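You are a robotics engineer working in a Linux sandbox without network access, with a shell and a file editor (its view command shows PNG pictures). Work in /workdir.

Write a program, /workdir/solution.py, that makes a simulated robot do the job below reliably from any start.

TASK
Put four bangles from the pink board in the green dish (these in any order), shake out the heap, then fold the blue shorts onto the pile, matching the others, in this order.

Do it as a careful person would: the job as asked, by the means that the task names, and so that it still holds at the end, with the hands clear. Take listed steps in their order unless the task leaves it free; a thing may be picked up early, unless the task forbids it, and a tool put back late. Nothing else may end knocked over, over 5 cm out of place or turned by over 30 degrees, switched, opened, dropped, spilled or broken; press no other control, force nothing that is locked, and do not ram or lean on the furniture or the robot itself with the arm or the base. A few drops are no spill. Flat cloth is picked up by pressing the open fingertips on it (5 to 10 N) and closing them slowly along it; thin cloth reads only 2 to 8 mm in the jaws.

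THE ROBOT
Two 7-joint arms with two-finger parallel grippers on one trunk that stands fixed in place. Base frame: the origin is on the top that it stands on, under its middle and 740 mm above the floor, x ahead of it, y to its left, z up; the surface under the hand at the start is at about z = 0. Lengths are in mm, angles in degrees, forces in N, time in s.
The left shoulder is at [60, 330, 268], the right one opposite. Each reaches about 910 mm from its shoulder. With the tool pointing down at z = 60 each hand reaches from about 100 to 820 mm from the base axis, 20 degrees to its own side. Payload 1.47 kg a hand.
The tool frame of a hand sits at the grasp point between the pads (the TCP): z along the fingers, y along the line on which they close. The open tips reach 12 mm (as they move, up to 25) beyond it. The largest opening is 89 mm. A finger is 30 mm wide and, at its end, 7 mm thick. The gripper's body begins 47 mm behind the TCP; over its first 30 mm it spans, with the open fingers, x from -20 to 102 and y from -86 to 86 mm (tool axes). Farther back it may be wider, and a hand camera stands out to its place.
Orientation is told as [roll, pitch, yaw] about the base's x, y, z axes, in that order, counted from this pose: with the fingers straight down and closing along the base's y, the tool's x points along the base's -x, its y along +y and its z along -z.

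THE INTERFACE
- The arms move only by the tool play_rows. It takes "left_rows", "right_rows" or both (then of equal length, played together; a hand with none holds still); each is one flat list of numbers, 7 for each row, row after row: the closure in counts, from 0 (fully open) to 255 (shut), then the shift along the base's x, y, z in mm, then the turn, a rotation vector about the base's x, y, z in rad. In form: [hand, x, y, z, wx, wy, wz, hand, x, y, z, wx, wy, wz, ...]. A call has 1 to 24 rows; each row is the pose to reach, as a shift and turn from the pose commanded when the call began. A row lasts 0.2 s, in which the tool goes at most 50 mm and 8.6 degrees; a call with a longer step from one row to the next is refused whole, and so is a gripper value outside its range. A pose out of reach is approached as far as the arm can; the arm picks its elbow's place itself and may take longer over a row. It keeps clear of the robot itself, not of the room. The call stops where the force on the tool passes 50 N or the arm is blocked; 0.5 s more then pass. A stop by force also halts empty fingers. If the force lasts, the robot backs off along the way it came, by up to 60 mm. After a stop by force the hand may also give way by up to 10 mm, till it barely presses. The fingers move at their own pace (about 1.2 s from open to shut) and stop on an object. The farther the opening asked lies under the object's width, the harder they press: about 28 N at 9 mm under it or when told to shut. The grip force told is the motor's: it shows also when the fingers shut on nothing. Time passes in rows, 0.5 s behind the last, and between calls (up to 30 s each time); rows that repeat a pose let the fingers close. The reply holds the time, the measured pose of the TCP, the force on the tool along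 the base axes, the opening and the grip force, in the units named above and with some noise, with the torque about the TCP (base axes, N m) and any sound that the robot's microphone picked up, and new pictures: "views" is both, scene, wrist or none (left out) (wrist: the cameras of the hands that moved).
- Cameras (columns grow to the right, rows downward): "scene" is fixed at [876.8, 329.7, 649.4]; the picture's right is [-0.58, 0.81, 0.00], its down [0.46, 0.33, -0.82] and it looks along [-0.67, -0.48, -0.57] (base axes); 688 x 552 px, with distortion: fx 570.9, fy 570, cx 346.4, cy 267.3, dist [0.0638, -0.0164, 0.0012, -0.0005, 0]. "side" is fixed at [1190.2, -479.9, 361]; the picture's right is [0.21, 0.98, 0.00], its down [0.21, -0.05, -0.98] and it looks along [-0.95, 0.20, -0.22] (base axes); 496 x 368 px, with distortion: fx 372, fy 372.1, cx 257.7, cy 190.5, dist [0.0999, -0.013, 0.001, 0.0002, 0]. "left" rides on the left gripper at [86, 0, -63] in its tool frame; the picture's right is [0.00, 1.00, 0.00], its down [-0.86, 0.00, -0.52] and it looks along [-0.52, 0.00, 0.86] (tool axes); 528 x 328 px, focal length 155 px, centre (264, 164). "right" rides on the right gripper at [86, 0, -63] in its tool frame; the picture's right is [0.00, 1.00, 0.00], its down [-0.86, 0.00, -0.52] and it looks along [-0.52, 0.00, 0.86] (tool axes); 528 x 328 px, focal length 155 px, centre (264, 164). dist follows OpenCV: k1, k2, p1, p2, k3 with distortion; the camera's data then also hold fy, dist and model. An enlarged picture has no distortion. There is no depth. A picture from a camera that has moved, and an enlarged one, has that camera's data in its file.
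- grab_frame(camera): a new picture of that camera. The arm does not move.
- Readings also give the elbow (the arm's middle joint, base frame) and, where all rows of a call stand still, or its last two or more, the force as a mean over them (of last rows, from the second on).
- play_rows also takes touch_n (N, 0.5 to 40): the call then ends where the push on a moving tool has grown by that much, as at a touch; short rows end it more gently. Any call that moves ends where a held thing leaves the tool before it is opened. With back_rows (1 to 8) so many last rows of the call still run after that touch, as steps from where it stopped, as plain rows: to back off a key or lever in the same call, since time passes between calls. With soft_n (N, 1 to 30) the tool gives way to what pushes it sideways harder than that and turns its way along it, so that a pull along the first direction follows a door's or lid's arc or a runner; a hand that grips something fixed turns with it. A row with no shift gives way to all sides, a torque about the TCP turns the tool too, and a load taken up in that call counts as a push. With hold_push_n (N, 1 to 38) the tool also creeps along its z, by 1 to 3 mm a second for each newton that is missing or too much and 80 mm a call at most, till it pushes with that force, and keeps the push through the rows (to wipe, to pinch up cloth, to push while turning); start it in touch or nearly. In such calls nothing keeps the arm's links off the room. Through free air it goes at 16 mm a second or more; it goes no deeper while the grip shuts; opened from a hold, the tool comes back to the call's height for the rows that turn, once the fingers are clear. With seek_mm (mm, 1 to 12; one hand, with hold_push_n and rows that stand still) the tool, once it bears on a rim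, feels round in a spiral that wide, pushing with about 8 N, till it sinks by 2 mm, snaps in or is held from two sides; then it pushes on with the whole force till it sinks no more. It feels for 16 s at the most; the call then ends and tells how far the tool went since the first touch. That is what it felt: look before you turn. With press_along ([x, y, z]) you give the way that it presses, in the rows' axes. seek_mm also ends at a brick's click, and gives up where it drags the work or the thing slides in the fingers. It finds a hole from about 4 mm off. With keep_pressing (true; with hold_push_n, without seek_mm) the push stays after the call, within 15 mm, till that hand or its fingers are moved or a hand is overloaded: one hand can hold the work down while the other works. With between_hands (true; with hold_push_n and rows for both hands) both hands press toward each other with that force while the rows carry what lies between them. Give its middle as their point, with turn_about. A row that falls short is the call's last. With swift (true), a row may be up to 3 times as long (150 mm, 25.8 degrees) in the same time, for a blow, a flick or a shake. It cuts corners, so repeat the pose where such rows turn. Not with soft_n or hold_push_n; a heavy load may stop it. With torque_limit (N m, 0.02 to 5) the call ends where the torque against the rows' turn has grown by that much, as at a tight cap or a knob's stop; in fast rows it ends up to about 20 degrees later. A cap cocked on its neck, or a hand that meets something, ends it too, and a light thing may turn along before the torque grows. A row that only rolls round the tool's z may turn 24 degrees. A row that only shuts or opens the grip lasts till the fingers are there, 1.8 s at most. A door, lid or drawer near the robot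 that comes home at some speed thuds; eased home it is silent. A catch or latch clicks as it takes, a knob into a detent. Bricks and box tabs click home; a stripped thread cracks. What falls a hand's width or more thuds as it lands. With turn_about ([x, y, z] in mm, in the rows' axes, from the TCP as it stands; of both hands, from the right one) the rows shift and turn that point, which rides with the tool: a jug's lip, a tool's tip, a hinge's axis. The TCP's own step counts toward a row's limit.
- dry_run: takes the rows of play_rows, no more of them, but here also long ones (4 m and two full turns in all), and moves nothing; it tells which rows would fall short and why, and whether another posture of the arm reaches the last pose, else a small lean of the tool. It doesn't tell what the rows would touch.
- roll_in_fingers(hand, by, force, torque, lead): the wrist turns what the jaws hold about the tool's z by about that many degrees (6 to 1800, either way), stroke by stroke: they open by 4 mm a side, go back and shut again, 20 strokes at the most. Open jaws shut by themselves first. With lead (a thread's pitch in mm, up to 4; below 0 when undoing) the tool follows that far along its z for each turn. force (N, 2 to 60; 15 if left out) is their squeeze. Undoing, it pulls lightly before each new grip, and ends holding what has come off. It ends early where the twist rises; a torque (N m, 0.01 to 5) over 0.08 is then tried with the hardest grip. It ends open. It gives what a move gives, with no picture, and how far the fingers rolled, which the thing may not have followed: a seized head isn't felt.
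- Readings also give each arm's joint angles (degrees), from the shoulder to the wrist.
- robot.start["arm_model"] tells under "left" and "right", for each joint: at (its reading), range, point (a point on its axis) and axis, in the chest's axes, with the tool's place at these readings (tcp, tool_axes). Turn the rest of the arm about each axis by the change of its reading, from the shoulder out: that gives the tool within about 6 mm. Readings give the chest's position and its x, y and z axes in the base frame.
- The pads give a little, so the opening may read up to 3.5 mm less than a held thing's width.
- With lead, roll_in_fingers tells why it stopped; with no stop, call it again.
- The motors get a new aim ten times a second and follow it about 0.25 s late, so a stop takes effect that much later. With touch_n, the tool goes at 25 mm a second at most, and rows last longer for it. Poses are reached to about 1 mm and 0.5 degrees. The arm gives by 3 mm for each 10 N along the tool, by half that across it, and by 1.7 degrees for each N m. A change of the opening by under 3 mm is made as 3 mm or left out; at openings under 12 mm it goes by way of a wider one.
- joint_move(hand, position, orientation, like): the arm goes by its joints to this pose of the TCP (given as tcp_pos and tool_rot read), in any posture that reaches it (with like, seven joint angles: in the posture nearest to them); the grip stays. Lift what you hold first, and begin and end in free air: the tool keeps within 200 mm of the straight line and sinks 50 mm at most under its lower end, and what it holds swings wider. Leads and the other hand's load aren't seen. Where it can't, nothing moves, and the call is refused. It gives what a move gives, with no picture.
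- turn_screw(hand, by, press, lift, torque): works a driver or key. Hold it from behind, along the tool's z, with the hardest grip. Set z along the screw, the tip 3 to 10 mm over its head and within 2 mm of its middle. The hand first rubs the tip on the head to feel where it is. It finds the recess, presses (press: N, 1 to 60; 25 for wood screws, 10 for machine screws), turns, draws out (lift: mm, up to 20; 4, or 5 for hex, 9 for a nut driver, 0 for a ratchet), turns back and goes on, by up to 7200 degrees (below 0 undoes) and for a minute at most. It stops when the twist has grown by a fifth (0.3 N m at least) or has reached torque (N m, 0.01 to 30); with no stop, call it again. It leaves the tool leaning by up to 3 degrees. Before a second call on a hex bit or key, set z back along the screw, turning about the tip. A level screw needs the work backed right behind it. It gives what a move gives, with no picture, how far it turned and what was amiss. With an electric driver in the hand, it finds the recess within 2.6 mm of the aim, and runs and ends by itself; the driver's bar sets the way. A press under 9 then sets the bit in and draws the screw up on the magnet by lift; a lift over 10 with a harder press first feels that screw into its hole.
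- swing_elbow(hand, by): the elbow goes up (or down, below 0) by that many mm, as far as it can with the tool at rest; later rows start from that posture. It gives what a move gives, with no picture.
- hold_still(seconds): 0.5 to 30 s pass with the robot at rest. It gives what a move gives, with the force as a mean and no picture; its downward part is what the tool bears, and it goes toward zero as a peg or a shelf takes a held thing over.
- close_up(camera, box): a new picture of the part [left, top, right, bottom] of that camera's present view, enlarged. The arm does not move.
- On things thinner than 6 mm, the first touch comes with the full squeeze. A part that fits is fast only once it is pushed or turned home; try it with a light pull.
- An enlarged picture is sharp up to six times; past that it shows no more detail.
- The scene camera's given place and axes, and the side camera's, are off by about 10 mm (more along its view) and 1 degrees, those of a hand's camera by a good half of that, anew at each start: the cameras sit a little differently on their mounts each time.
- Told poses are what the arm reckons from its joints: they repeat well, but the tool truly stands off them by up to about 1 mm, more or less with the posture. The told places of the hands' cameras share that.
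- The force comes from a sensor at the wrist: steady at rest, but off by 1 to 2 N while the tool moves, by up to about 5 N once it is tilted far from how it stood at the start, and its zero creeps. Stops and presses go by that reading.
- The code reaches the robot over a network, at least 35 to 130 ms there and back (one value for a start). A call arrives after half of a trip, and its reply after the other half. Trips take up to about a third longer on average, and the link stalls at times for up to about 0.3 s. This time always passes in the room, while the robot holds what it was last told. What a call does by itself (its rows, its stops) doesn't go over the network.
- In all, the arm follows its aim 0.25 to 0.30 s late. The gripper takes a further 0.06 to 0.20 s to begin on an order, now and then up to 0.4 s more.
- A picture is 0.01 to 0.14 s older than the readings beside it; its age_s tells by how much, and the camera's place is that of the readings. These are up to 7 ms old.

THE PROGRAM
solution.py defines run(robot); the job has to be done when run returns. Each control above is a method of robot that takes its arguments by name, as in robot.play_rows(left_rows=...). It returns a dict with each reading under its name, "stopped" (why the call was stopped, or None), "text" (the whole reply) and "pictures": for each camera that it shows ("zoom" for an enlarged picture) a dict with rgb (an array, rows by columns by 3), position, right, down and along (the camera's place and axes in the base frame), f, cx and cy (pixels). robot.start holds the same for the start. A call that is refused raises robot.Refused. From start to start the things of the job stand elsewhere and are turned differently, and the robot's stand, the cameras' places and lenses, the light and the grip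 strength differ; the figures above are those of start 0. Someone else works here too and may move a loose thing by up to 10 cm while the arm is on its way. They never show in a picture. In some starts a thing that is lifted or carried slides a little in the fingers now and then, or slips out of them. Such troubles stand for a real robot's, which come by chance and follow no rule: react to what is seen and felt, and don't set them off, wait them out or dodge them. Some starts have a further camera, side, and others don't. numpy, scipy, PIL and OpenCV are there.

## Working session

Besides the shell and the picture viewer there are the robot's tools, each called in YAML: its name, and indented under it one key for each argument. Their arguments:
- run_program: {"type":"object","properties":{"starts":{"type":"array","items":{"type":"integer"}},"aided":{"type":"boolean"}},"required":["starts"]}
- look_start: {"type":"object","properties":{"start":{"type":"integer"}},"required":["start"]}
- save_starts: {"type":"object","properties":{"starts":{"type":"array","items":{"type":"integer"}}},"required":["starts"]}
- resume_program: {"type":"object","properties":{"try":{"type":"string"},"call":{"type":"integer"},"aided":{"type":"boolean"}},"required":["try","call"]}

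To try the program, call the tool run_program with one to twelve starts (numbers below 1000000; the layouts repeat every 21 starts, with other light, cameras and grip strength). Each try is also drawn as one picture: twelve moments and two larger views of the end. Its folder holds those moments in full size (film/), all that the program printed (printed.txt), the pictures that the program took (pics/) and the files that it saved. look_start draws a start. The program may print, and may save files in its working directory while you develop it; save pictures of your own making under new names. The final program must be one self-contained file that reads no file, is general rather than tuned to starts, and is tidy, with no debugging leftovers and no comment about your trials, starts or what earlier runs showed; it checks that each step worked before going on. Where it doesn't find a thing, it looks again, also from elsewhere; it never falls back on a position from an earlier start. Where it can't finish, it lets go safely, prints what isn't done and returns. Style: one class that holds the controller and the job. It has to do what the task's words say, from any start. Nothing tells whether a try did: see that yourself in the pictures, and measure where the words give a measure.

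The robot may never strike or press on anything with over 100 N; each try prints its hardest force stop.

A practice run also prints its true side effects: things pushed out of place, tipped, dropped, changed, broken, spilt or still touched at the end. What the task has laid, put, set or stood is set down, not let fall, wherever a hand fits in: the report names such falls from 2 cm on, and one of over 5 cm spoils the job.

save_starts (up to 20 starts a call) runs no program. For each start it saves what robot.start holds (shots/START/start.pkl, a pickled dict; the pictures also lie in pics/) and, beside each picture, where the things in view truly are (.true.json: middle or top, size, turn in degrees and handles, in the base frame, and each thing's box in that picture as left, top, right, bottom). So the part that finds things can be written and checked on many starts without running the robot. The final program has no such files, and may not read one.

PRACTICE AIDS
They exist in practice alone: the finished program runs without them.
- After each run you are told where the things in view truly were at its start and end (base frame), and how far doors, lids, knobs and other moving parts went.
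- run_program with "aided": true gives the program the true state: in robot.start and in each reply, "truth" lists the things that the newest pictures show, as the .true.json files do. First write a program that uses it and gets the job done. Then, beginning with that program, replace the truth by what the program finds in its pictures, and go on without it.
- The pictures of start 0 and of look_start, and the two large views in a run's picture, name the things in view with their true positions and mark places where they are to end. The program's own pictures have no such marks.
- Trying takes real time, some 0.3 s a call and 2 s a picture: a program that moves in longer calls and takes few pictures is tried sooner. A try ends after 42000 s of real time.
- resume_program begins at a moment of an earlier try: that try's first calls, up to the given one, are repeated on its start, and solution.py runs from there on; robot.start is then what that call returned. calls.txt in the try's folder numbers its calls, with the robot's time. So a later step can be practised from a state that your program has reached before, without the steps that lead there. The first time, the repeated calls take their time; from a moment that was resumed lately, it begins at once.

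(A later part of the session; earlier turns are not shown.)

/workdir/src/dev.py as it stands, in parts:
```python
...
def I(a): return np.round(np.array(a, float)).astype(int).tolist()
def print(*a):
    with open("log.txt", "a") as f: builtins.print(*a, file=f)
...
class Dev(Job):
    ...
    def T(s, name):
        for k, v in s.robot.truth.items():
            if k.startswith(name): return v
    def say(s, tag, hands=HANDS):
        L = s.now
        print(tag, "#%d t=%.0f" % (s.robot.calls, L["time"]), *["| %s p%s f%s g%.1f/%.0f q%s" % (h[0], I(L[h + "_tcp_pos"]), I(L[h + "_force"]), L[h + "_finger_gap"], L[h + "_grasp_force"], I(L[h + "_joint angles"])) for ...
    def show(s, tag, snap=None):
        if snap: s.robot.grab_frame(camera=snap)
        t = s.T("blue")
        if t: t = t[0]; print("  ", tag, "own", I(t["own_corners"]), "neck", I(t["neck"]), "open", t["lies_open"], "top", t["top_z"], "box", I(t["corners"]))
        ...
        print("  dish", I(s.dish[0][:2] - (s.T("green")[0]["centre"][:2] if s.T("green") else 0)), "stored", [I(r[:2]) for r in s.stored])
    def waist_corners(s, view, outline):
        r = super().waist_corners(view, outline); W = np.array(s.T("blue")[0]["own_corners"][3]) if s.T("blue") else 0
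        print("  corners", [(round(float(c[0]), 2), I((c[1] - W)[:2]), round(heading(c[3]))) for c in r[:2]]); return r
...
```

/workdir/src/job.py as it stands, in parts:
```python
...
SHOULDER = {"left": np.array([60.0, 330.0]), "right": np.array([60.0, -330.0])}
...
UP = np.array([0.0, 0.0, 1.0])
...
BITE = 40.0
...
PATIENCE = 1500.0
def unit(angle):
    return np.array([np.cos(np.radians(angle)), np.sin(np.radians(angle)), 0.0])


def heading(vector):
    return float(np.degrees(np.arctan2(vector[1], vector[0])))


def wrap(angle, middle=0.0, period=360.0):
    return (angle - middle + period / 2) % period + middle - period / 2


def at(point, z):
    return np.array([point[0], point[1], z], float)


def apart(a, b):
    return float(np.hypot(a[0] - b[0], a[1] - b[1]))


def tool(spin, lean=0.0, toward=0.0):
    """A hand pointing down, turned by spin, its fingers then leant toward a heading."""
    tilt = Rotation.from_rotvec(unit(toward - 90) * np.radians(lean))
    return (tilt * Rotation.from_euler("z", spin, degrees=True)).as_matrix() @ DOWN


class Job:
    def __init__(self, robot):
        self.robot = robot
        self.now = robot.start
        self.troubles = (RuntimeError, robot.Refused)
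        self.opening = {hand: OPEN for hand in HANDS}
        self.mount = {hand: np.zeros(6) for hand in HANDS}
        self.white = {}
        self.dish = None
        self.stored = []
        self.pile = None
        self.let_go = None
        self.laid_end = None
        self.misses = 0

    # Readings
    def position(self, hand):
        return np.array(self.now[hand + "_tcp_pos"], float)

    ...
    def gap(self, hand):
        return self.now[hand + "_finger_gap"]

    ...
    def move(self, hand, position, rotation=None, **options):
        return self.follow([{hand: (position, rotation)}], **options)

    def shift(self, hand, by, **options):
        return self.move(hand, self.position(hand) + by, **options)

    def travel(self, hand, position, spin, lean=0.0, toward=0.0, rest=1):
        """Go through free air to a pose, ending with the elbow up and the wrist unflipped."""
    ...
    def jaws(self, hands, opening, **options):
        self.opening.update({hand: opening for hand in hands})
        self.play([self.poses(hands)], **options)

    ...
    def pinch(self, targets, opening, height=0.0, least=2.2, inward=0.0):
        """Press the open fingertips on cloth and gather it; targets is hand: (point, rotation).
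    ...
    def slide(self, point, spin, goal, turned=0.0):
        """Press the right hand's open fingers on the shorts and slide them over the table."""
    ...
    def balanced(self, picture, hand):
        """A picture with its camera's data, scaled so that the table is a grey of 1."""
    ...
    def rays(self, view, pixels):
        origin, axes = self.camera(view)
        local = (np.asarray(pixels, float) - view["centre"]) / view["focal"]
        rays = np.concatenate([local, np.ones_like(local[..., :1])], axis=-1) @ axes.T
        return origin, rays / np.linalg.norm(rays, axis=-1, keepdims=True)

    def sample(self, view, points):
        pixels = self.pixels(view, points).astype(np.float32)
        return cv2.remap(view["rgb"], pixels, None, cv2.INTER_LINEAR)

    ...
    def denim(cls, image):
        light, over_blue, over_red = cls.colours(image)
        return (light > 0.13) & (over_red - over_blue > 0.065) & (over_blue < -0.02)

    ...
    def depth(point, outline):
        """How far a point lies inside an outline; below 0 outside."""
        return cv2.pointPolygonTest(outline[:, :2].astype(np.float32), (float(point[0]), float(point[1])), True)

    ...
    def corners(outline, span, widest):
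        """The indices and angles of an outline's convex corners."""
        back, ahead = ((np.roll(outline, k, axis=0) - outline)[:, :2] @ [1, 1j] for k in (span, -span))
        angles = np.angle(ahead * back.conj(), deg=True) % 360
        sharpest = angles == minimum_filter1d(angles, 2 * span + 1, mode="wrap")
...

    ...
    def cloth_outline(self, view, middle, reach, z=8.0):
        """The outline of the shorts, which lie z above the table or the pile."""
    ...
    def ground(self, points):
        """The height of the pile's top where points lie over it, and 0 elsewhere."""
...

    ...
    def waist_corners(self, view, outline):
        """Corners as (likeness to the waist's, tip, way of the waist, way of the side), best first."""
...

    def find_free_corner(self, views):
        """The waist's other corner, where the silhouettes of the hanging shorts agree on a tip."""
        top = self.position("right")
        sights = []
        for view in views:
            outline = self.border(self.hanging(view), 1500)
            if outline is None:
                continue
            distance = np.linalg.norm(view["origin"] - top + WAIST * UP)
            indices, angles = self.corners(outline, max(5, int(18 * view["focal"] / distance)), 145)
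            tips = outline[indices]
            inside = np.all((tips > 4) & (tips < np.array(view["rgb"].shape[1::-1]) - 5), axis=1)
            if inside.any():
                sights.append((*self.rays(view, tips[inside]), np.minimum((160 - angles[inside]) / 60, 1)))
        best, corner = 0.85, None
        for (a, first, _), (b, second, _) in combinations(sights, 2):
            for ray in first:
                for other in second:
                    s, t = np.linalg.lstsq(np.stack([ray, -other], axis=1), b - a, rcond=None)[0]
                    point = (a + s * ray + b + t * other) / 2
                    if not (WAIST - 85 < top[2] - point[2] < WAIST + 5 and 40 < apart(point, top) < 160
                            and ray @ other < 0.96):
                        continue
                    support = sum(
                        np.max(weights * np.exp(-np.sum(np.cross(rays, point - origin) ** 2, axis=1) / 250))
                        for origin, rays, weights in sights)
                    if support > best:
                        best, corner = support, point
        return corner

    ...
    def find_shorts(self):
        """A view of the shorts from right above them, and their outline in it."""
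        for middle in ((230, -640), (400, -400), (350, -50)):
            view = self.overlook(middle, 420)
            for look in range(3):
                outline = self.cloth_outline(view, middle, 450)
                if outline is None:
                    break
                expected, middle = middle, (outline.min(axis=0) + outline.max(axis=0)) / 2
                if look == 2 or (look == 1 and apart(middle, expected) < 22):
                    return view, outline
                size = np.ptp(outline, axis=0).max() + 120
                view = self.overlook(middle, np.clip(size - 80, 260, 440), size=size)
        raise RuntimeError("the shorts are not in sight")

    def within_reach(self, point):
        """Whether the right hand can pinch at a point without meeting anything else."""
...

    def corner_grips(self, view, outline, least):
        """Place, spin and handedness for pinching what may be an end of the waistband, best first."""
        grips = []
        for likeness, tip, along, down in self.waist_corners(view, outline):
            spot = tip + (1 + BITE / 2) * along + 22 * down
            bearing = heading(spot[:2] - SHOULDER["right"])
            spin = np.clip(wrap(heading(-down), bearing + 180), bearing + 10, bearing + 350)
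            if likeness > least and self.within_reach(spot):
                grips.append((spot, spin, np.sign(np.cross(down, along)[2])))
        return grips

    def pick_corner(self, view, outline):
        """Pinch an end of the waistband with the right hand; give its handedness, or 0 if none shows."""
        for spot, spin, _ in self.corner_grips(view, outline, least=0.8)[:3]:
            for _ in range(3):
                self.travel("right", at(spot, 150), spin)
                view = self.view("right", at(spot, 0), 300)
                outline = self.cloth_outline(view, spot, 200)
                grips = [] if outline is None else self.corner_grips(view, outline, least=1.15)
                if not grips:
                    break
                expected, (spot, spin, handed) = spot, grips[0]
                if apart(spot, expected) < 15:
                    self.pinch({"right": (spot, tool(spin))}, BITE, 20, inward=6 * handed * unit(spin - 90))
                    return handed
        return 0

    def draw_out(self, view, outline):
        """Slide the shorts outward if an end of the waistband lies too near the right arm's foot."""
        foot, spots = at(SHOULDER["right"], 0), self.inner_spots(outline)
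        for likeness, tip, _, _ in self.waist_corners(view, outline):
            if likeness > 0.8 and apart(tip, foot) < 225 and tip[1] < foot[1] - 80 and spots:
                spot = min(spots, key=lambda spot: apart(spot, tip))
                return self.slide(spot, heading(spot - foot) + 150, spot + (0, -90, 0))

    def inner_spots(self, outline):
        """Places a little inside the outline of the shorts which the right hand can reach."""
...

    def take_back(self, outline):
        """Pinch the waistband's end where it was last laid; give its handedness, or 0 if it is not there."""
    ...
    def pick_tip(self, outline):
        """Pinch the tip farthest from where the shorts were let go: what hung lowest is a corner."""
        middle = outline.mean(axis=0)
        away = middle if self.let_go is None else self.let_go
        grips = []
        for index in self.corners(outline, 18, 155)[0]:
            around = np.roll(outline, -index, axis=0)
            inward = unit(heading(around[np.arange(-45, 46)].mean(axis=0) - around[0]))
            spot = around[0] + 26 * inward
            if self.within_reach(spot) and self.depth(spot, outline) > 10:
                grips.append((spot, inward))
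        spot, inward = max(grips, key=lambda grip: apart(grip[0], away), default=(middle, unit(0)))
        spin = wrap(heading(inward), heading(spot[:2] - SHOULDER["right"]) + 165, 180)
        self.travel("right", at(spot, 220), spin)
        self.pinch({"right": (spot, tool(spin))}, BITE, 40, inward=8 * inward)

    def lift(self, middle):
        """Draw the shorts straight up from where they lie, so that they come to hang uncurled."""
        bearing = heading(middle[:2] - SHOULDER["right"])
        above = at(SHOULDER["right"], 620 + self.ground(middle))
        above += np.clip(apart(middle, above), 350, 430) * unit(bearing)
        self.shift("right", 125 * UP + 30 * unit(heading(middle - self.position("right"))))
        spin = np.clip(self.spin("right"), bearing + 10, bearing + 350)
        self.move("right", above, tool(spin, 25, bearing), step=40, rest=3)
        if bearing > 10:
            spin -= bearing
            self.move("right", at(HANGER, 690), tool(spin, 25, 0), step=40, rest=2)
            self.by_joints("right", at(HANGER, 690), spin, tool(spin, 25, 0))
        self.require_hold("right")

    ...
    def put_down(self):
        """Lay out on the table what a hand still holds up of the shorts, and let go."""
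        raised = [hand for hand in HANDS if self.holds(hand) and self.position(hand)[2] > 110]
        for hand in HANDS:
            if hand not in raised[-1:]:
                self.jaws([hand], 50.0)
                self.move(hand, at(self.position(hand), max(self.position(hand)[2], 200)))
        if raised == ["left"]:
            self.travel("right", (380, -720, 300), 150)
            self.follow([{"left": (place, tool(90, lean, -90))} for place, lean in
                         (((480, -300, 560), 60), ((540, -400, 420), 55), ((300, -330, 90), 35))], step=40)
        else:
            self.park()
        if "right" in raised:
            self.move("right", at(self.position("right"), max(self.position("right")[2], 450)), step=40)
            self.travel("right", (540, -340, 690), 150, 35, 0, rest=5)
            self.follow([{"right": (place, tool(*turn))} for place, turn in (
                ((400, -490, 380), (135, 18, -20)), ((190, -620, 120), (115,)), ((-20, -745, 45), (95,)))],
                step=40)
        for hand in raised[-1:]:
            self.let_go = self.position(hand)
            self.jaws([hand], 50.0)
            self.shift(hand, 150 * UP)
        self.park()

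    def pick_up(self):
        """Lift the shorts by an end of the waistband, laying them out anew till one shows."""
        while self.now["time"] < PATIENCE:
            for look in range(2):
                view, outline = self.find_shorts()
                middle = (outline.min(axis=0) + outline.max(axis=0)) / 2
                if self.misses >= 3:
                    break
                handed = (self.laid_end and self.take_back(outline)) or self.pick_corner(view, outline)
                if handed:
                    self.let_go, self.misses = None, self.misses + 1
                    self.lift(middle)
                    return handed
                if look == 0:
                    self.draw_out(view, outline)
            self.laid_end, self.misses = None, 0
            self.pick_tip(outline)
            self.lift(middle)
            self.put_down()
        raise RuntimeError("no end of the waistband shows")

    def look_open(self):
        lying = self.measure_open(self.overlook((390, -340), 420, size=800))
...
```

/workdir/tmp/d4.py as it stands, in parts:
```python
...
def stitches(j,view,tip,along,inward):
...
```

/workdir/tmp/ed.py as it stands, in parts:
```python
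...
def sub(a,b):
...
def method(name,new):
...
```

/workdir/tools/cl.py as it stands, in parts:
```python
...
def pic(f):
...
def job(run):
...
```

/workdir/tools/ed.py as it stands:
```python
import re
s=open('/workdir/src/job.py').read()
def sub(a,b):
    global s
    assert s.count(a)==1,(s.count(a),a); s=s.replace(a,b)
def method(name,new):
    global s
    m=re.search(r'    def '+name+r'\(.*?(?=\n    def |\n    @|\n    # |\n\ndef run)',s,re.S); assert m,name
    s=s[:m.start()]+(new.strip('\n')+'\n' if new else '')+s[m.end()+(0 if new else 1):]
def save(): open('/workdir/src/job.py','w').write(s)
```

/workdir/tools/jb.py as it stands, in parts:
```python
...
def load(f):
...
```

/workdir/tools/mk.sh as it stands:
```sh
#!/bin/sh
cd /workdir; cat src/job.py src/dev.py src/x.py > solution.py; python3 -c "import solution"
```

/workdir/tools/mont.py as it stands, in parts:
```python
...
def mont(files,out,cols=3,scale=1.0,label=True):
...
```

View /workdir/tmp/a.png

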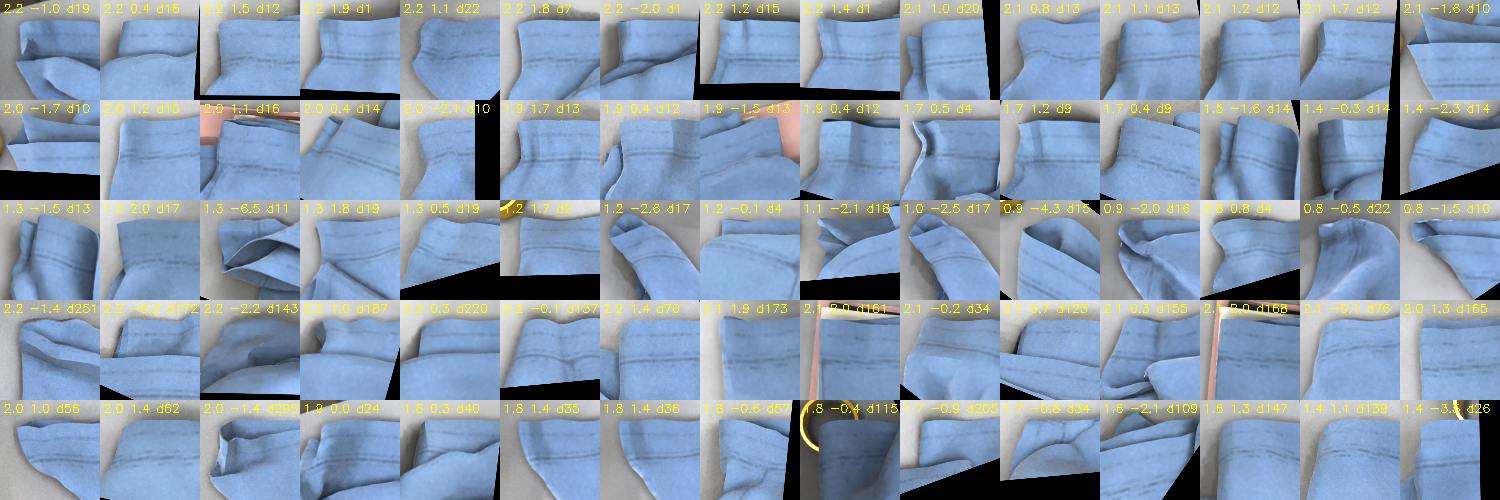

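```bash
cd /workdir; for d in runs/070_*; do echo $d $(date -d @$(find $d -type f -printf '%T@\n' | sort -n | tail -1) +%H:%M:%S); done
cat > tmp/d5.py <<'E'
import sys;sys.path[:0]=['/workdir/tools']
from jb import *
D=pickle.load(open('tmp/corners.pkl','rb'));S=pickle.load(open('tmp/strips.pkl','rb'))
B={}
for r in S:
    if r['i'] not in B or r['st'][0]>B[r['i']]['st'][0]: B[r['i']]=r
rows=[]
for r in B.values():
    if r['st'][0]<.8: continue
    j,v,_,_=load(D[r['i']]['f']);s,t=np.meshgrid(np.arange(-30.,60.),np.arange(0.,80.))
    im=j.sample(v,at(r['tip'],8+j.ground(r['tip']))+s[...,None]*r['al']+t[...,None]*r['inw']);den=j.denim(im)
    edge=np.array([np.argmax(row)-30 if row.any() else 60 for row in den])
    flare=np.median(edge[20:34])-np.median(edge[52:64])
    L=np.log(im.sum(2)+.05)[7:34,36:74];sh=np.ptp(np.percentile(cv2.medianBlur(L,5),[4,96]))
    rows.append((r['dw'],r['st'][0],r['lk'],flare,sh,D[r['i']]['s'],D[r['i']]['n']))
rows=np.array(rows)
for name,m in (('W',rows[:,0]<22),('near',(rows[:,0]>=22)&(rows[:,0]<45)),('other',rows[:,0]>=45)):
    print(name,[(int(f),round(sh,2)) for f,sh in sorted(rows[m][:,3:5].tolist())])
for fl in (-99,0,3,6):
  for sh in (.25,.4,9):
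    m=(rows[:,3]>fl)&(rows[:,4]<sh)&(rows[:,1]>1)
    print(fl,sh,'W',(m&(rows[:,0]<22)).sum(),'near',(m&(rows[:,0]>=22)&(rows[:,0]<45)).sum(),'other',(m&(rows[:,0]>=45)).sum(),'looks with W',len({(a,b) for a,b in rows[m&(rows[:,0]<30)][:,5:7].tolist()}))
E
python3 tmp/d5.py; cat runs/066_start64/printed.txt runs/066_start65/printed.txt | cut -c1-150
```

```text
runs/070_start71 01:58:11
runs/070_start72 01:48:22
runs/070_start73 01:45:35
runs/070_start74 01:59:06
W [(-71, 0.59), (-59, 0.15), (-21, 0.27), (-20, 0.27), (-20, 0.77), (-12, 0.59), (-8, 0.78), (-3, 0.15), (-3, 0.51), (-2, 0.1), (-2, 0.58), (0, 0.09), (0, 0.16), (1, 0.12), (1, 0.15), (2, 0.87), (2, 0.07), (3, 0.24), (3, 0.25), (4, 0.06), (4, 0.16), (4, 0.6), (5, 0.22), (6, 0.11), (6, 0.21), (7, 0.67), (7, 0.09), (8, 0.67), (8, 0.22), (8, 0.24), (11, 0.18), (11, 0.86), (12, 0.37), (13, 0.12), (13, 0.29), (14, 0.17), (15, 0.19), (16, 0.13), (18, 0.2), (20, 0.14), (22, 0.22), (26, 0.19), (29, 0.37)]
near [(-48, 0.92), (-19, 0.25), (-19, 0.26), (-7, 0.2), (-6, 0.1), (0, 0.1), (0, 0.48), (4, 0.12), (7, 0.44), (7, 0.57), (10, 0.14), (10, 0.29), (11, 0.09), (20, 0.27), (21, 0.5)]
other [(-36, 0.82), (-33, 0.09), (-26, 0.74), (-14, 0.86), (-6, 0.23), (-5, 0.35), (-4, 0.11), (-4, 0.51), (-2, 0.16), (-2, 0.25), (-2, 0.44), (-1, 0.14), (0, 0.12), (0, 0.18), (0, 0.53), (0, 0.57), (1, 0.17), (2, 0.14), (2, 0.11), (5, 0.48), (6, 0.12), (6, 0.13), (8, 0.76), (9, 0.71), (9, 0.1), (10, 0.11), (11, 0.56), (14, 0.91), (14, 0.34), (15, 0.11), (16, 0.3), (17, 0.88), (27, 0.31), (27, 0.11), (27, 0.38), (29, 0.32), (30, 0.08), (30, 0.26), (31, 0.29)]
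-99 0.25 W 25 near 4 other 17 looks with W 26
-99 0.4 W 31 near 8 other 25 looks with W 29
-99 9 W 40 near 11 other 34 looks with W 35
0 0.25 W 20 near 2 other 10 looks with W 21
0 0.4 W 24 near 4 other 16 looks with W 24
0 9 W 28 near 5 other 21 looks with W 27
3 0.25 W 16 near 2 other 7 looks with W 17
3 0.4 W 19 near 4 other 13 looks with W 19
3 9 W 23 near 5 other 18 looks with W 22
6 0.25 W 12 near 2 other 6 looks with W 13
6 0.4 W 15 near 4 other 12 looks with W 16
6 9 W 18 near 5 other 16 looks with W 18
with the shorts: stopped in row 15 (right hand): the held thing left the tool; the commanded pose is now the measured one
with the shorts: the shorts do not lie open
with the shorts: the hands do not hold the waistband's ends
with the shorts: the waistband's other end was not caught
with the shorts: the hands do not hold the waistband's ends
with the shorts: the waistband's other end was not caught
Not done: folding the shorts onto the pile (no attempt at the shorts came out right).
with the shorts: the halves do not lie together
with the shorts: stopped in row 16 (right hand): the held thing left the tool; the commanded pose is now the measured one
with the shorts: the shorts do not lie open
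with the shorts: the waistband's other end was not caught
with the shorts: the hands do not hold the waistband's ends
with the shorts: no end of the waistband shows
Not done: folding the shorts onto the pile (no attempt at the shorts came out right).
```

```bash
cd /workdir; cat > tmp/d6.py <<'E'
import sys;sys.path[:0]=['/workdir/tools','/workdir/tmp']
from cl import *
from d4 import stitches
import glob
runs=sorted(d.split('/')[-1] for r in ('052','062','066','069','070') for d in glob.glob(f'/workdir/runs/{r}_*'))
out=[]
for run in runs:
    j,L=job(run);st=int(run.split('start')[1])
    got=[]
    for n,cam,f in L:
        if cam=='left' and n>10: break
        if cam!='zoom': continue
        P=pic(f)
        if P['position'][1]>-420: continue
        got.append(f)
    if len(got)<2: print(run,'few');continue
    out.append((run,j.mount,j.white,j.pile,got[:5]))
pickle.dump(out,open('tmp/heaps.pkl','wb'))
for run,mount,white,pile,got in out:
    j=Job(R);j.mount,j.white,j.pile=mount,white,pile;line=run
    for f in got[:4]:
        v=j.balanced(pic(f),'right');h,w=v['rgb'].shape[:2];o,r=j.rays(v,np.array([w/2,h/2]));p=o+r*(8-o[2])/r[2]
        ol=j.cloth_outline(v,p,300)
        if ol is None: continue
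        C=j.waist_corners(v,ol)
        if not C: line+=' | none';continue
        S=[stitches(j,v,*c[1:])[0] for c in C]
        oth=max([s for s,c in zip(S,C) if apart(c[1],C[0][1])>30]+[-1])
        line+=f" | z{o[2]:.0f} old {C[0][0]:.1f} new {S[0]:.1f} oth {oth:.1f}"
    print(line,flush=True)
E
timeout 560 python3 tmp/d6.py
```

```text
052_start21 | z439 old 1.7 new 1.4 oth 0.8 | z217 old 1.9 new 1.7 oth -1.0
052_start22 | z426 old 1.9 new 1.5 oth 0.1 | z210 old 1.8 new 1.8 oth -1.0
052_start25 | z448 old 2.0 new 1.5 oth 0.6 | z225 old 2.0 new 1.9 oth -1.0
052_start27 | z396 old 2.1 new 1.6 oth 0.8 | z196 old 2.0 new 1.3 oth -1.0
052_start31 | z417 old 1.9 new 2.0 oth -0.1 | z209 old 1.7 new 1.7 oth -1.0
052_start32 | z419 old 2.1 new 1.7 oth 0.8 | z219 old 2.0 new 1.7 oth -1.0
052_start33 | z442 old 1.9 new 1.8 oth -0.0 | z209 old 2.0 new 1.5 oth -1.0
052_start34 | z409 old 2.0 new 1.4 oth 0.7 | z208 old 1.9 new 1.7 oth -1.0
052_start35 | z443 old 2.0 new 1.7 oth 0.8 | z222 old 1.9 new 1.7 oth -1.0
052_start36 | z422 old 1.9 new 1.5 oth -0.0 | z212 old 1.9 new 1.8 oth -1.0
052_start37 | z442 old 2.0 new 1.0 oth -0.4 | z214 old 1.9 new 1.8 oth -1.0
052_start38 | z403 old 1.9 new 1.2 oth -0.0 | z203 old 2.0 new 1.7 oth -1.0
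062_start39 | z442 old 1.9 new 1.6 oth -0.7 | z213 old 1.6 new 1.5 oth -1.0
062_start40 | z445 old 1.4 new 1.1 oth -0.5 | z215 old 1.3 new 1.7 oth -1.0
062_start44 | z426 old 1.8 new 1.6 oth 0.5 | z218 old 1.8 new 1.8 oth -1.0
062_start45 | z421 old 2.0 new 1.9 oth 0.4 | z218 old 1.9 new 1.9 oth -1.0
062_start47 | z451 old 1.9 new 1.7 oth -0.2 | z216 old 1.7 new 1.8 oth -1.0
062_start48 | z419 old 2.0 new 1.4 oth 0.1 | z216 old 1.8 new 1.4 oth -1.0
062_start49 | z445 old 2.0 new 1.5 oth -0.2 | z211 old 1.9 new 1.6 oth -1.0
062_start50 | z443 old 2.0 new 1.4 oth -0.1 | z213 old 1.9 new 1.6 oth -1.0
062_start51 | z433 old 1.9 new 1.4 oth 0.0 | z217 old 2.0 new 1.7 oth -1.0
062_start53 | z416 old 2.1 new 1.8 oth 0.9 | z212 old 2.0 new 1.8 oth -1.0
062_start55 | z421 old 2.1 new 1.6 oth 1.0 | z217 old 2.0 new 1.6 oth -1.0
062_start56 | z443 old 2.0 new 1.6 oth 0.6 | z223 old 2.0 new 2.0 oth -1.0
066_start20 | z439 old 1.8 new 1.4 oth 0.1 | z206 old 2.1 new 1.3 oth -1.0
066_start57 | z420 old 1.8 new 1.6 oth -0.1 | z209 old 1.9 new 1.6 oth -1.0
066_start58 | z454 old 2.0 new 1.4 oth -0.1 | z223 old 2.1 new 1.7 oth -1.0
066_start59 | z411 old 1.8 new 0.8 oth -0.1 | z211 old 1.8 new 1.6 oth -1.0
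066_start60 | z443 old 1.7 new 1.1 oth -0.2 | z214 old 1.4 new 1.4 oth -1.0
066_start61 | z434 old 1.8 new 1.2 oth 0.1 | z205 old 1.3 new 1.7 oth -1.0
066_start63 | z437 old 1.8 new 1.3 oth 0.9 | z214 old 2.0 new 1.8 oth -1.0
066_start64 | z436 old 1.7 new 1.3 oth -0.0 | z216 old 1.8 new 1.9 oth -1.0 | z474 old 0.3 new 0.4 oth -0.5 | z475 old 0.2 new -0.3 oth -0.4
066_start65 | z421 old 1.8 new 1.4 oth 0.4 | z210 old 1.7 new 1.7 oth -1.0
066_start66 | z411 old 2.1 new 1.2 oth 0.4 | z209 old 1.8 new 1.8 oth -1.0
066_start67 | z434 old 2.0 new 1.5 oth 1.0 | z214 old 1.9 new 1.5 oth -1.0
066_start68 | z454 old 1.6 new 1.6 oth -0.3 | z217 old 1.7 new 1.8 oth -1.0
069_start69 | z410 old 2.0 new 1.5 oth 0.5 | z210 old 1.9 new 1.8 oth -1.0
069_start70 | z436 old 1.8 new 1.1 oth -0.1 | z205 old 1.7 new 1.9 oth -1.0
070_start71 | z450 old 1.8 new 1.8 oth -0.3 | z221 old 1.8 new 1.7 oth -1.0
070_start72 | z434 old 1.9 new 1.7 oth -0.2 | z220 old 1.9 new 1.7 oth -1.0
070_start73 | z415 old 2.0 new 1.6 oth 0.1 | z207 old 2.0 new 1.7 oth -1.0
070_start74 | z406 old 2.1 new 1.8 oth 0.8 | z203 old 2.0 new 1.6 oth -1.0
```

```bash
cd /workdir; python3 - <<'E'
import sys; sys.path.insert(0,'tools')
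import ed
ed.method('band_likeness','''
    def band_likeness(self, view, tip, along, inward):
        """How much the cloth beside an edge looks like the waistband: smooth, with a single row of
        stitches near the edge and a double row farther in."""
        s, t = np.meshgrid(np.arange(10.0, 58.0), np.arange(2.0, 58.0))
        likeness = -2.0
        for slope in np.linspace(-0.3, 0.3, 9):
            offsets = s[..., None] * along + (t + slope * (s - 34))[..., None] * inward
            strip = self.sample(view, at(tip, 8 + self.ground(tip)) + offsets)
            if self.denim(strip)[8:44].mean() < 0.9:
                continue
            light = np.log(cv2.blur(strip.sum(axis=2), (5, 1)) + 0.05)
            single, double = self.dark_rows(light, 2, 4) / 0.008, self.dark_rows(light, 6, 7) / 0.018
            stitching = max(min(single[row], double[row + 19:row + 25].max()) for row in range(8, 22))
            shading = np.ptp(np.percentile(cv2.medianBlur(light[6:32, :34], 5), [4, 96]))
            likeness = max(likeness, min(stitching, 1.5) - max(shading - 0.15, 0) / 0.3)
        return likeness

    @staticmethod
    def dark_rows(light, width, span):
        """How much darker each row, blurred to a width, is than the rows span above and below it."""
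        light = cv2.blur(light, (1, width))
        darkness = np.minimum(np.roll(light, span, axis=0), np.roll(light, -span, axis=0)) - light
        return np.clip(darkness, -0.015, 0.04).mean(axis=1)
''')
ed.method('waist_corners','''
    def waist_corners(self, view, middle, reach):
        """Corners as (likeness to the waist's, tip, way of the waist, way of the side), best first."""
        outline = self.cloth_outline(view, middle, reach)
        if outline is None:
            return []
        found = []
        for index, angle in zip(*self.corners(outline, 18, 130)):
            for sign in (1, -1):
                around = np.roll(outline, -index, axis=0)
                waist, side = around[sign * np.arange(8, 66)], around[-sign * np.arange(8, 30)]
                along = unit(heading(waist[-15:].mean(axis=0) - waist[:15].mean(axis=0)))
                inward = np.cross(UP, along)
                inward *= np.sign((side[-1] - around[0]) @ inward)
                tip = np.median(waist @ inward) * inward + np.median(side @ along) * along
                beside = np.array([[tip - 14 * along + 20 * inward, tip + 20 * along - 14 * inward]])
                if self.sample(view, beside).mean(axis=2).min() > 0.4:
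                    flare = np.clip(self.depth(tip + 58 * inward, outline), -8, 8)
                    likeness = (self.band_likeness(view, tip, along, inward) + flare / 25
                                + np.exp(-np.ptp(waist @ inward) / 5) / 2 - abs(angle - 95) / 80)
                    found.append((likeness, tip, along, inward))
        return sorted(found, key=lambda corner: -corner[0])
''')
ed.save()
E
cat > tmp/d7.py <<'E'
import sys;sys.path[:0]=['/workdir/tools']
from cl import *
D=pickle.load(open('tmp/corners.pkl','rb'));rows=[]
for i,d in enumerate(D):
    j,v,t,_=load(d['f'])
    C=[c for c in j.waist_corners(v,d['p'],110) if apart(c[1],d['p'])<35]
    if C and d['C'] is not None: rows.append((C[0][0],min(apart(C[0][1],w) for w in d['C'][2:]),d['s']*100+d['n'],i,apart(d['p'],(-20,-745)),C[0]))
A=np.array([r[:5] for r in rows])
for th in (.4,.6,.8,1,1.2,1.4):
    best={}
    for r in A[(A[:,0]>th)&(A[:,4]>50)]:
        if r[2] not in best or r[0]>best[r[2]][0]: best[r[2]]=r
    d=np.array([r[1] for r in best.values()]);print(th,'looks',len({x['s']*100+x['n'] for x in D}),'right',(d<25).sum(),'near',((d>=25)&(d<45)).sum(),'wrong',(d>=45).sum())
sc=[]
for run,mount,white,pile,got in pickle.load(open('tmp/heaps.pkl','rb')):
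    j=Job(R);j.mount,j.white,j.pile=mount,white,pile;l=[]
    for f in got[:2]:
        v=j.balanced(pic(f),'right');h,w=v['rgb'].shape[:2];o,r=j.rays(v,np.array([w/2,h/2]));p=o+r*(8-o[2])/r[2]
        C=j.waist_corners(v,p,260);l+=[C[0][0],max([c[0] for c in C[1:]]+[-2])]
    sc.append(l)
sc=np.array(sc);print(sc.min(0).round(2),np.median(sc,0).round(2),sc.max(0).round(2),np.sort(sc[:,2])[:5].round(2))
out=[]
for r in sorted([r for r in rows if r[0]>.6],key=lambda r:-r[0]):
    j,v,_,_=load(D[r[3]]['f']);_,tip,al,inw=r[5];s,t=np.meshgrid(np.arange(-20.,80.),np.arange(-20.,80.))
    out.append(show(j.sample(v,at(tip,8+j.ground(tip))+s[...,None]*al+t[...,None]*inw),f"{r[0]:.1f} d{r[1]:.0f}"))
mont(out,'tmp/a.png',15)
E
timeout 570 python3 tmp/d7.py
```

```text
0.4 looks 81 right 28 near 6 wrong 25
0.6 looks 81 right 27 near 6 wrong 20
0.8 looks 81 right 25 near 4 wrong 17
1 looks 81 right 25 near 4 wrong 14
1.2 looks 81 right 24 near 4 wrong 14
1.4 looks 81 right 23 near 4 wrong 11
[ 1.44 -1.58  1.79 -1.82] [ 2.06  0.01  2.05 -0.37] [2.16 0.43 2.12 0.59] [1.79 1.79 1.87 1.9  1.92]
```

View /workdir/tmp/a.png

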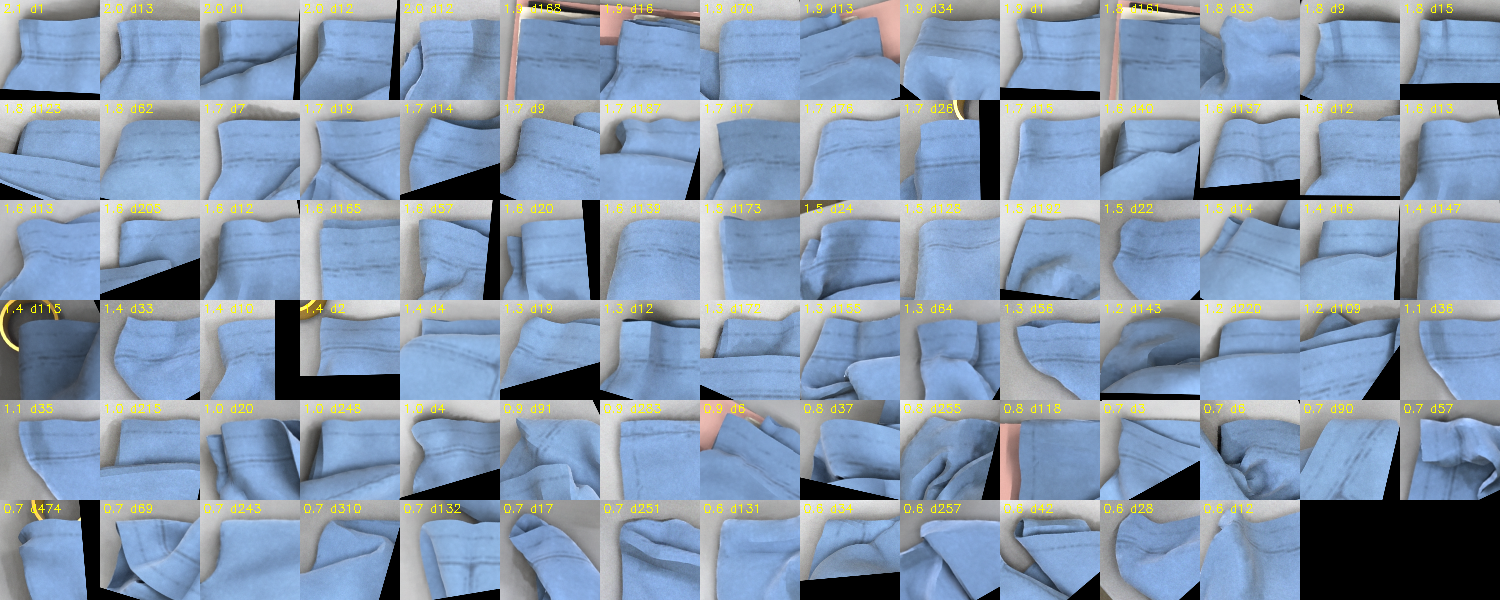

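```bash
cd /workdir; python3 - <<'E'
import sys; sys.path.insert(0,'tools')
import ed
ed.sub("light[6:32, :34], 5), [4, 96]))","light[6:46, :34], 5), [4, 96]))")
ed.sub("max(shading - 0.15, 0) / 0.3)","max(shading - 0.18, 0) / 0.3)")
ed.method('corner_grips','''
    def waist_ends(self, points, size):
        """Look closely at points; give what may be an end of the waistband there, best first.

        Each comes as the place and the spin for pinching it, and its handedness.
        """
        ends = []
        for point in points:
            view = self.view("right", at(point, self.ground(point)), size)
            ends += [end for end in self.waist_corners(view, point, size // 2) if end[0] > 1.1]
        grips = []
        for _, tip, along, down in sorted(ends, key=lambda end: -end[0]):
            spot = tip + (1 + BITE / 2) * along + 22 * down
            bearing = heading(spot[:2] - SHOULDER["right"])
            spin = np.clip(wrap(heading(-down), bearing + 180), bearing + 10, bearing + 350)
            if self.untried(spot):
                grips.append((spot, spin, np.sign(np.cross(down, along)[2])))
        return grips

    def untried(self, point):
        """Whether a point is away from those that were pinched in vain since the shorts last moved."""
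        return all(apart(point, other) > 45 for other in self.tried)
''')
ed.method('pick_corner','''
    def pick_corner(self, ends):
        """Pinch one of the waistband's ends with the right hand; give its handedness, or 0 if none will do."""
        for spot, spin, _ in [end for end in ends if self.within_reach(end[0])][:3]:
            for _ in range(3):
                self.travel("right", at(spot, 150 + self.ground(spot)), spin)
                grips = [end for end in self.waist_ends([spot], 300) if self.within_reach(end[0])]
                if not grips:
                    break
                expected, (spot, spin, handed) = spot, grips[0]
                if apart(spot, expected) < 15:
                    self.tried.append(spot)
                    self.pinch({"right": (spot, tool(spin))}, BITE, 20, inward=6 * handed * unit(spin - 90))
                    return handed
        return 0
''')
ed.method('draw_out','''
    def draw_out(self, ends, outline):
        """Slide the shorts outward if an end of the waistband lies too near the right arm's foot."""
        foot, spots = at(SHOULDER["right"], 0), self.inner_spots(outline)
        for end, _, _ in ends:
            if apart(end, foot) < 225 and end[1] < foot[1] - 80 and spots:
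                spot = min(spots, key=lambda spot: apart(spot, end))
                self.slide(spot, heading(spot - foot) + 150, spot + (0, -90, 0))
                return
''')
ed.sub('''        away = middle if self.let_go is None else self.let_go
''','''        away = self.tried[0] if self.tried else middle
''')
ed.sub('''            if self.within_reach(spot) and self.depth(spot, outline) > 10:
                grips''','''            if self.within_reach(spot) and self.untried(spot) and self.depth(spot, outline) > 10:
                grips''')
ed.sub('''        self.travel("right", at(spot, 220), spin)
''','''        self.tried.append(spot)
        self.travel("right", at(spot, 220), spin)
''')
ed.sub('''        self.shift("right", 125 * UP + 30 * unit(heading(middle - self.position("right"))))
''','''        self.tried = []
        self.shift("right", 125 * UP + 30 * unit(heading(middle - self.position("right"))))
''')
ed.sub("            self.let_go = self.position(hand)\n","            self.tried = [self.position(hand)]\n")
ed.sub('''        self.let_go = None
        self.laid_end = None
        self.misses = 0
''','''        self.tried = []
        self.laid_end = None
''')
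ed.method('pick_up','''
    def pick_up(self):
        """Lift the shorts by an end of the waistband, laying them out anew till one shows."""
        while self.now["time"] < PATIENCE:
            for look in range(2):
                outline = self.find_shorts()
                middle = (outline.min(axis=0) + outline.max(axis=0)) / 2
                handed = self.laid_end and self.take_back(outline)
                if not handed:
                    ends = self.waist_ends(outline[self.corners(outline, 18, 140)[0]], 240)
                    handed = self.pick_corner(ends)
                if handed:
                    self.lift(middle)
                    return handed
                if look or not ends:
                    break
                self.draw_out(ends, outline)
            self.pick_tip(outline)
            self.lift(middle)
            self.put_down()
        raise RuntimeError("no end of the waistband shows")
''')
ed.sub("        self.laid_end, self.misses = None, 0\n","        self.laid_end = None\n")
ed.sub('''        """A view of the shorts from right above them, and their outline in it."""''','''        """The outline of the shorts, seen from right above them."""''')
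ed.sub("                    return view, outline\n","                    return outline\n")
ed.sub('''        """Whether a point is away from those that were pinched in vain since the shorts last moved."""''','''        """Whether a point is away from where the shorts, as they lie now, were let go or pinched in vain."""''')
ed.save()
E
grep -n "misses\|let_go\|corner_grips" src/job.py; timeout 560 python3 tmp/d7.py
```

```text
1047:        """Slide the halved shorts off the board, on which a pinch misses layers; measure them there."""
0.4 looks 81 right 27 near 6 wrong 24
0.6 looks 81 right 25 near 5 wrong 17
0.8 looks 81 right 25 near 5 wrong 14
1 looks 81 right 25 near 4 wrong 13
1.2 looks 81 right 22 near 4 wrong 10
1.4 looks 81 right 21 near 4 wrong 9
[ 1.28 -1.58  1.49 -1.76] [ 2.01  0.01  1.99 -0.34] [2.14 0.47 2.09 0.63] [1.49 1.56 1.62 1.64 1.81]
```

```bash
cd /workdir; python3 - <<'E'
import sys; sys.path.insert(0,'tools')
import ed
ed.sub('''                if look or not ends:
                    break
                self.draw_out(ends, outline)
''','''                if look == 0:
                    self.draw_out(ends, outline)
''')
ed.sub("if end[0] > 1.1]","if end[0] > 1.0]")
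ed.save()
s=open('src/dev.py').read()
a=s.index("    def waist_corners(s, view, outline):");b=s.index("    def find_free_corner(s")
s=s[:a]+'''    def label(s, p):
        if not s.T("blue"): return "?"
        C = np.array(s.T("blue")[0]["own_corners"]); d = [apart(p, x) for x in C]
        return "HHWW"[int(np.argmin(d))] + str(int(min(d)))
    def waist_corners(s, *a):
        r = super().waist_corners(*a)
        if r and r[0][0] > .6: print("  corners", [(round(float(c[0]), 2), s.label(c[1]), I(c[1][:2])) for c in r[:2] if c[0] > .6])
        return r
    def lift(s, middle):
        print("PICK", s.robot.tag, s.label(s.position("right")), I(s.position("right")), s.gap("right")); super().lift(middle)
'''+s[b:]
open('src/dev.py','w').write(s)
E
cp src/x0.py src/x.py; tail -5 src/x.py; cat tools/mk.sh; cat >> src/x.py <<'E'
        global PATIENCE
        PATIENCE = 900.0
        s.mode = [("lift", 250), ("lift", 400), ("lift", 620), ("lift", 200), ("lift", 330), ("hang", 0),
                  ("stretch_and_shake", "right"), ("stretch_and_shake", "left"), ("halve", "right"), ("halve", "left"),
                  ("fold_onto_pile", "left"), ("lay_open", "right")][s.start]
        Job.run(s); s.show("FINAL", "scene")
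    def drop(s, hand):
        s.mode = (None, None); s.jaws([hand], 40.0); s.say("DROPPED"); raise RuntimeError("test drop")
    def lift(s, middle):
        if s.mode[0] == "lift":
            s.tried = []
            above = at(SHOULDER["right"], 620); above += np.clip(apart(middle, above), 350, 430) * unit(heading(middle[:2] - SHOULDER["right"]))
            s.shift("right", 125 * UP + 30 * unit(heading(middle - s.position("right"))))
            p = s.position("right"); s.move("right", p + (above - p) * (s.mode[1] - p[2]) / (620 - p[2]), step=40); s.drop("right")
        super().lift(middle)
    def hang(s, spin):
        super().hang(spin)
        if s.mode[0] == "hang": s.drop("right")
    def require_hold(s, *hands):
        if s.mode[0] == s.robot.tag and isinstance(s.mode[1], str): s.drop(s.mode[1])
        super().require_hold(*hands)
E
sh tools/mk.sh; python3 -c "import solution"; cp src/job.py src/job_071.py
python3 - <<'E'
import sys;sys.path[:0]=['/workdir/tools']
from jb import *
D=pickle.load(open('/workdir/tmp/corners.pkl','rb'));d=D[166];j,v,t,_=load(d['f'])
j.view=lambda *a:v
print(j.waist_ends([d['p']],240), j.waist_ends(np.zeros((0,3)),240))
E
```

```text
        old, s.robot.tag = s.robot.tag, "zoom"; s.robot.close_up(camera=cam, box=I([*np.maximum(m - h, 0), *np.minimum(m + h, [W, H])])); s.robot.tag = old
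    def close_gap(s, p, r, gap):
        print("  gap", gap, I(p)); super().close_gap(p, r, gap)
    def run(s):
        here = os.getcwd().split("/")[-1]; s.n = int(here[:3]); s.start = int(here.split("start")[1])
#!/bin/sh
cd /workdir; cat src/job.py src/dev.py src/x.py > solution.py; python3 -c "import solution"
[(array([ 386.32703406, -597.50028965,    0.        ]), np.float64(0.22880170716518933), np.float64(-1.0))] []
```

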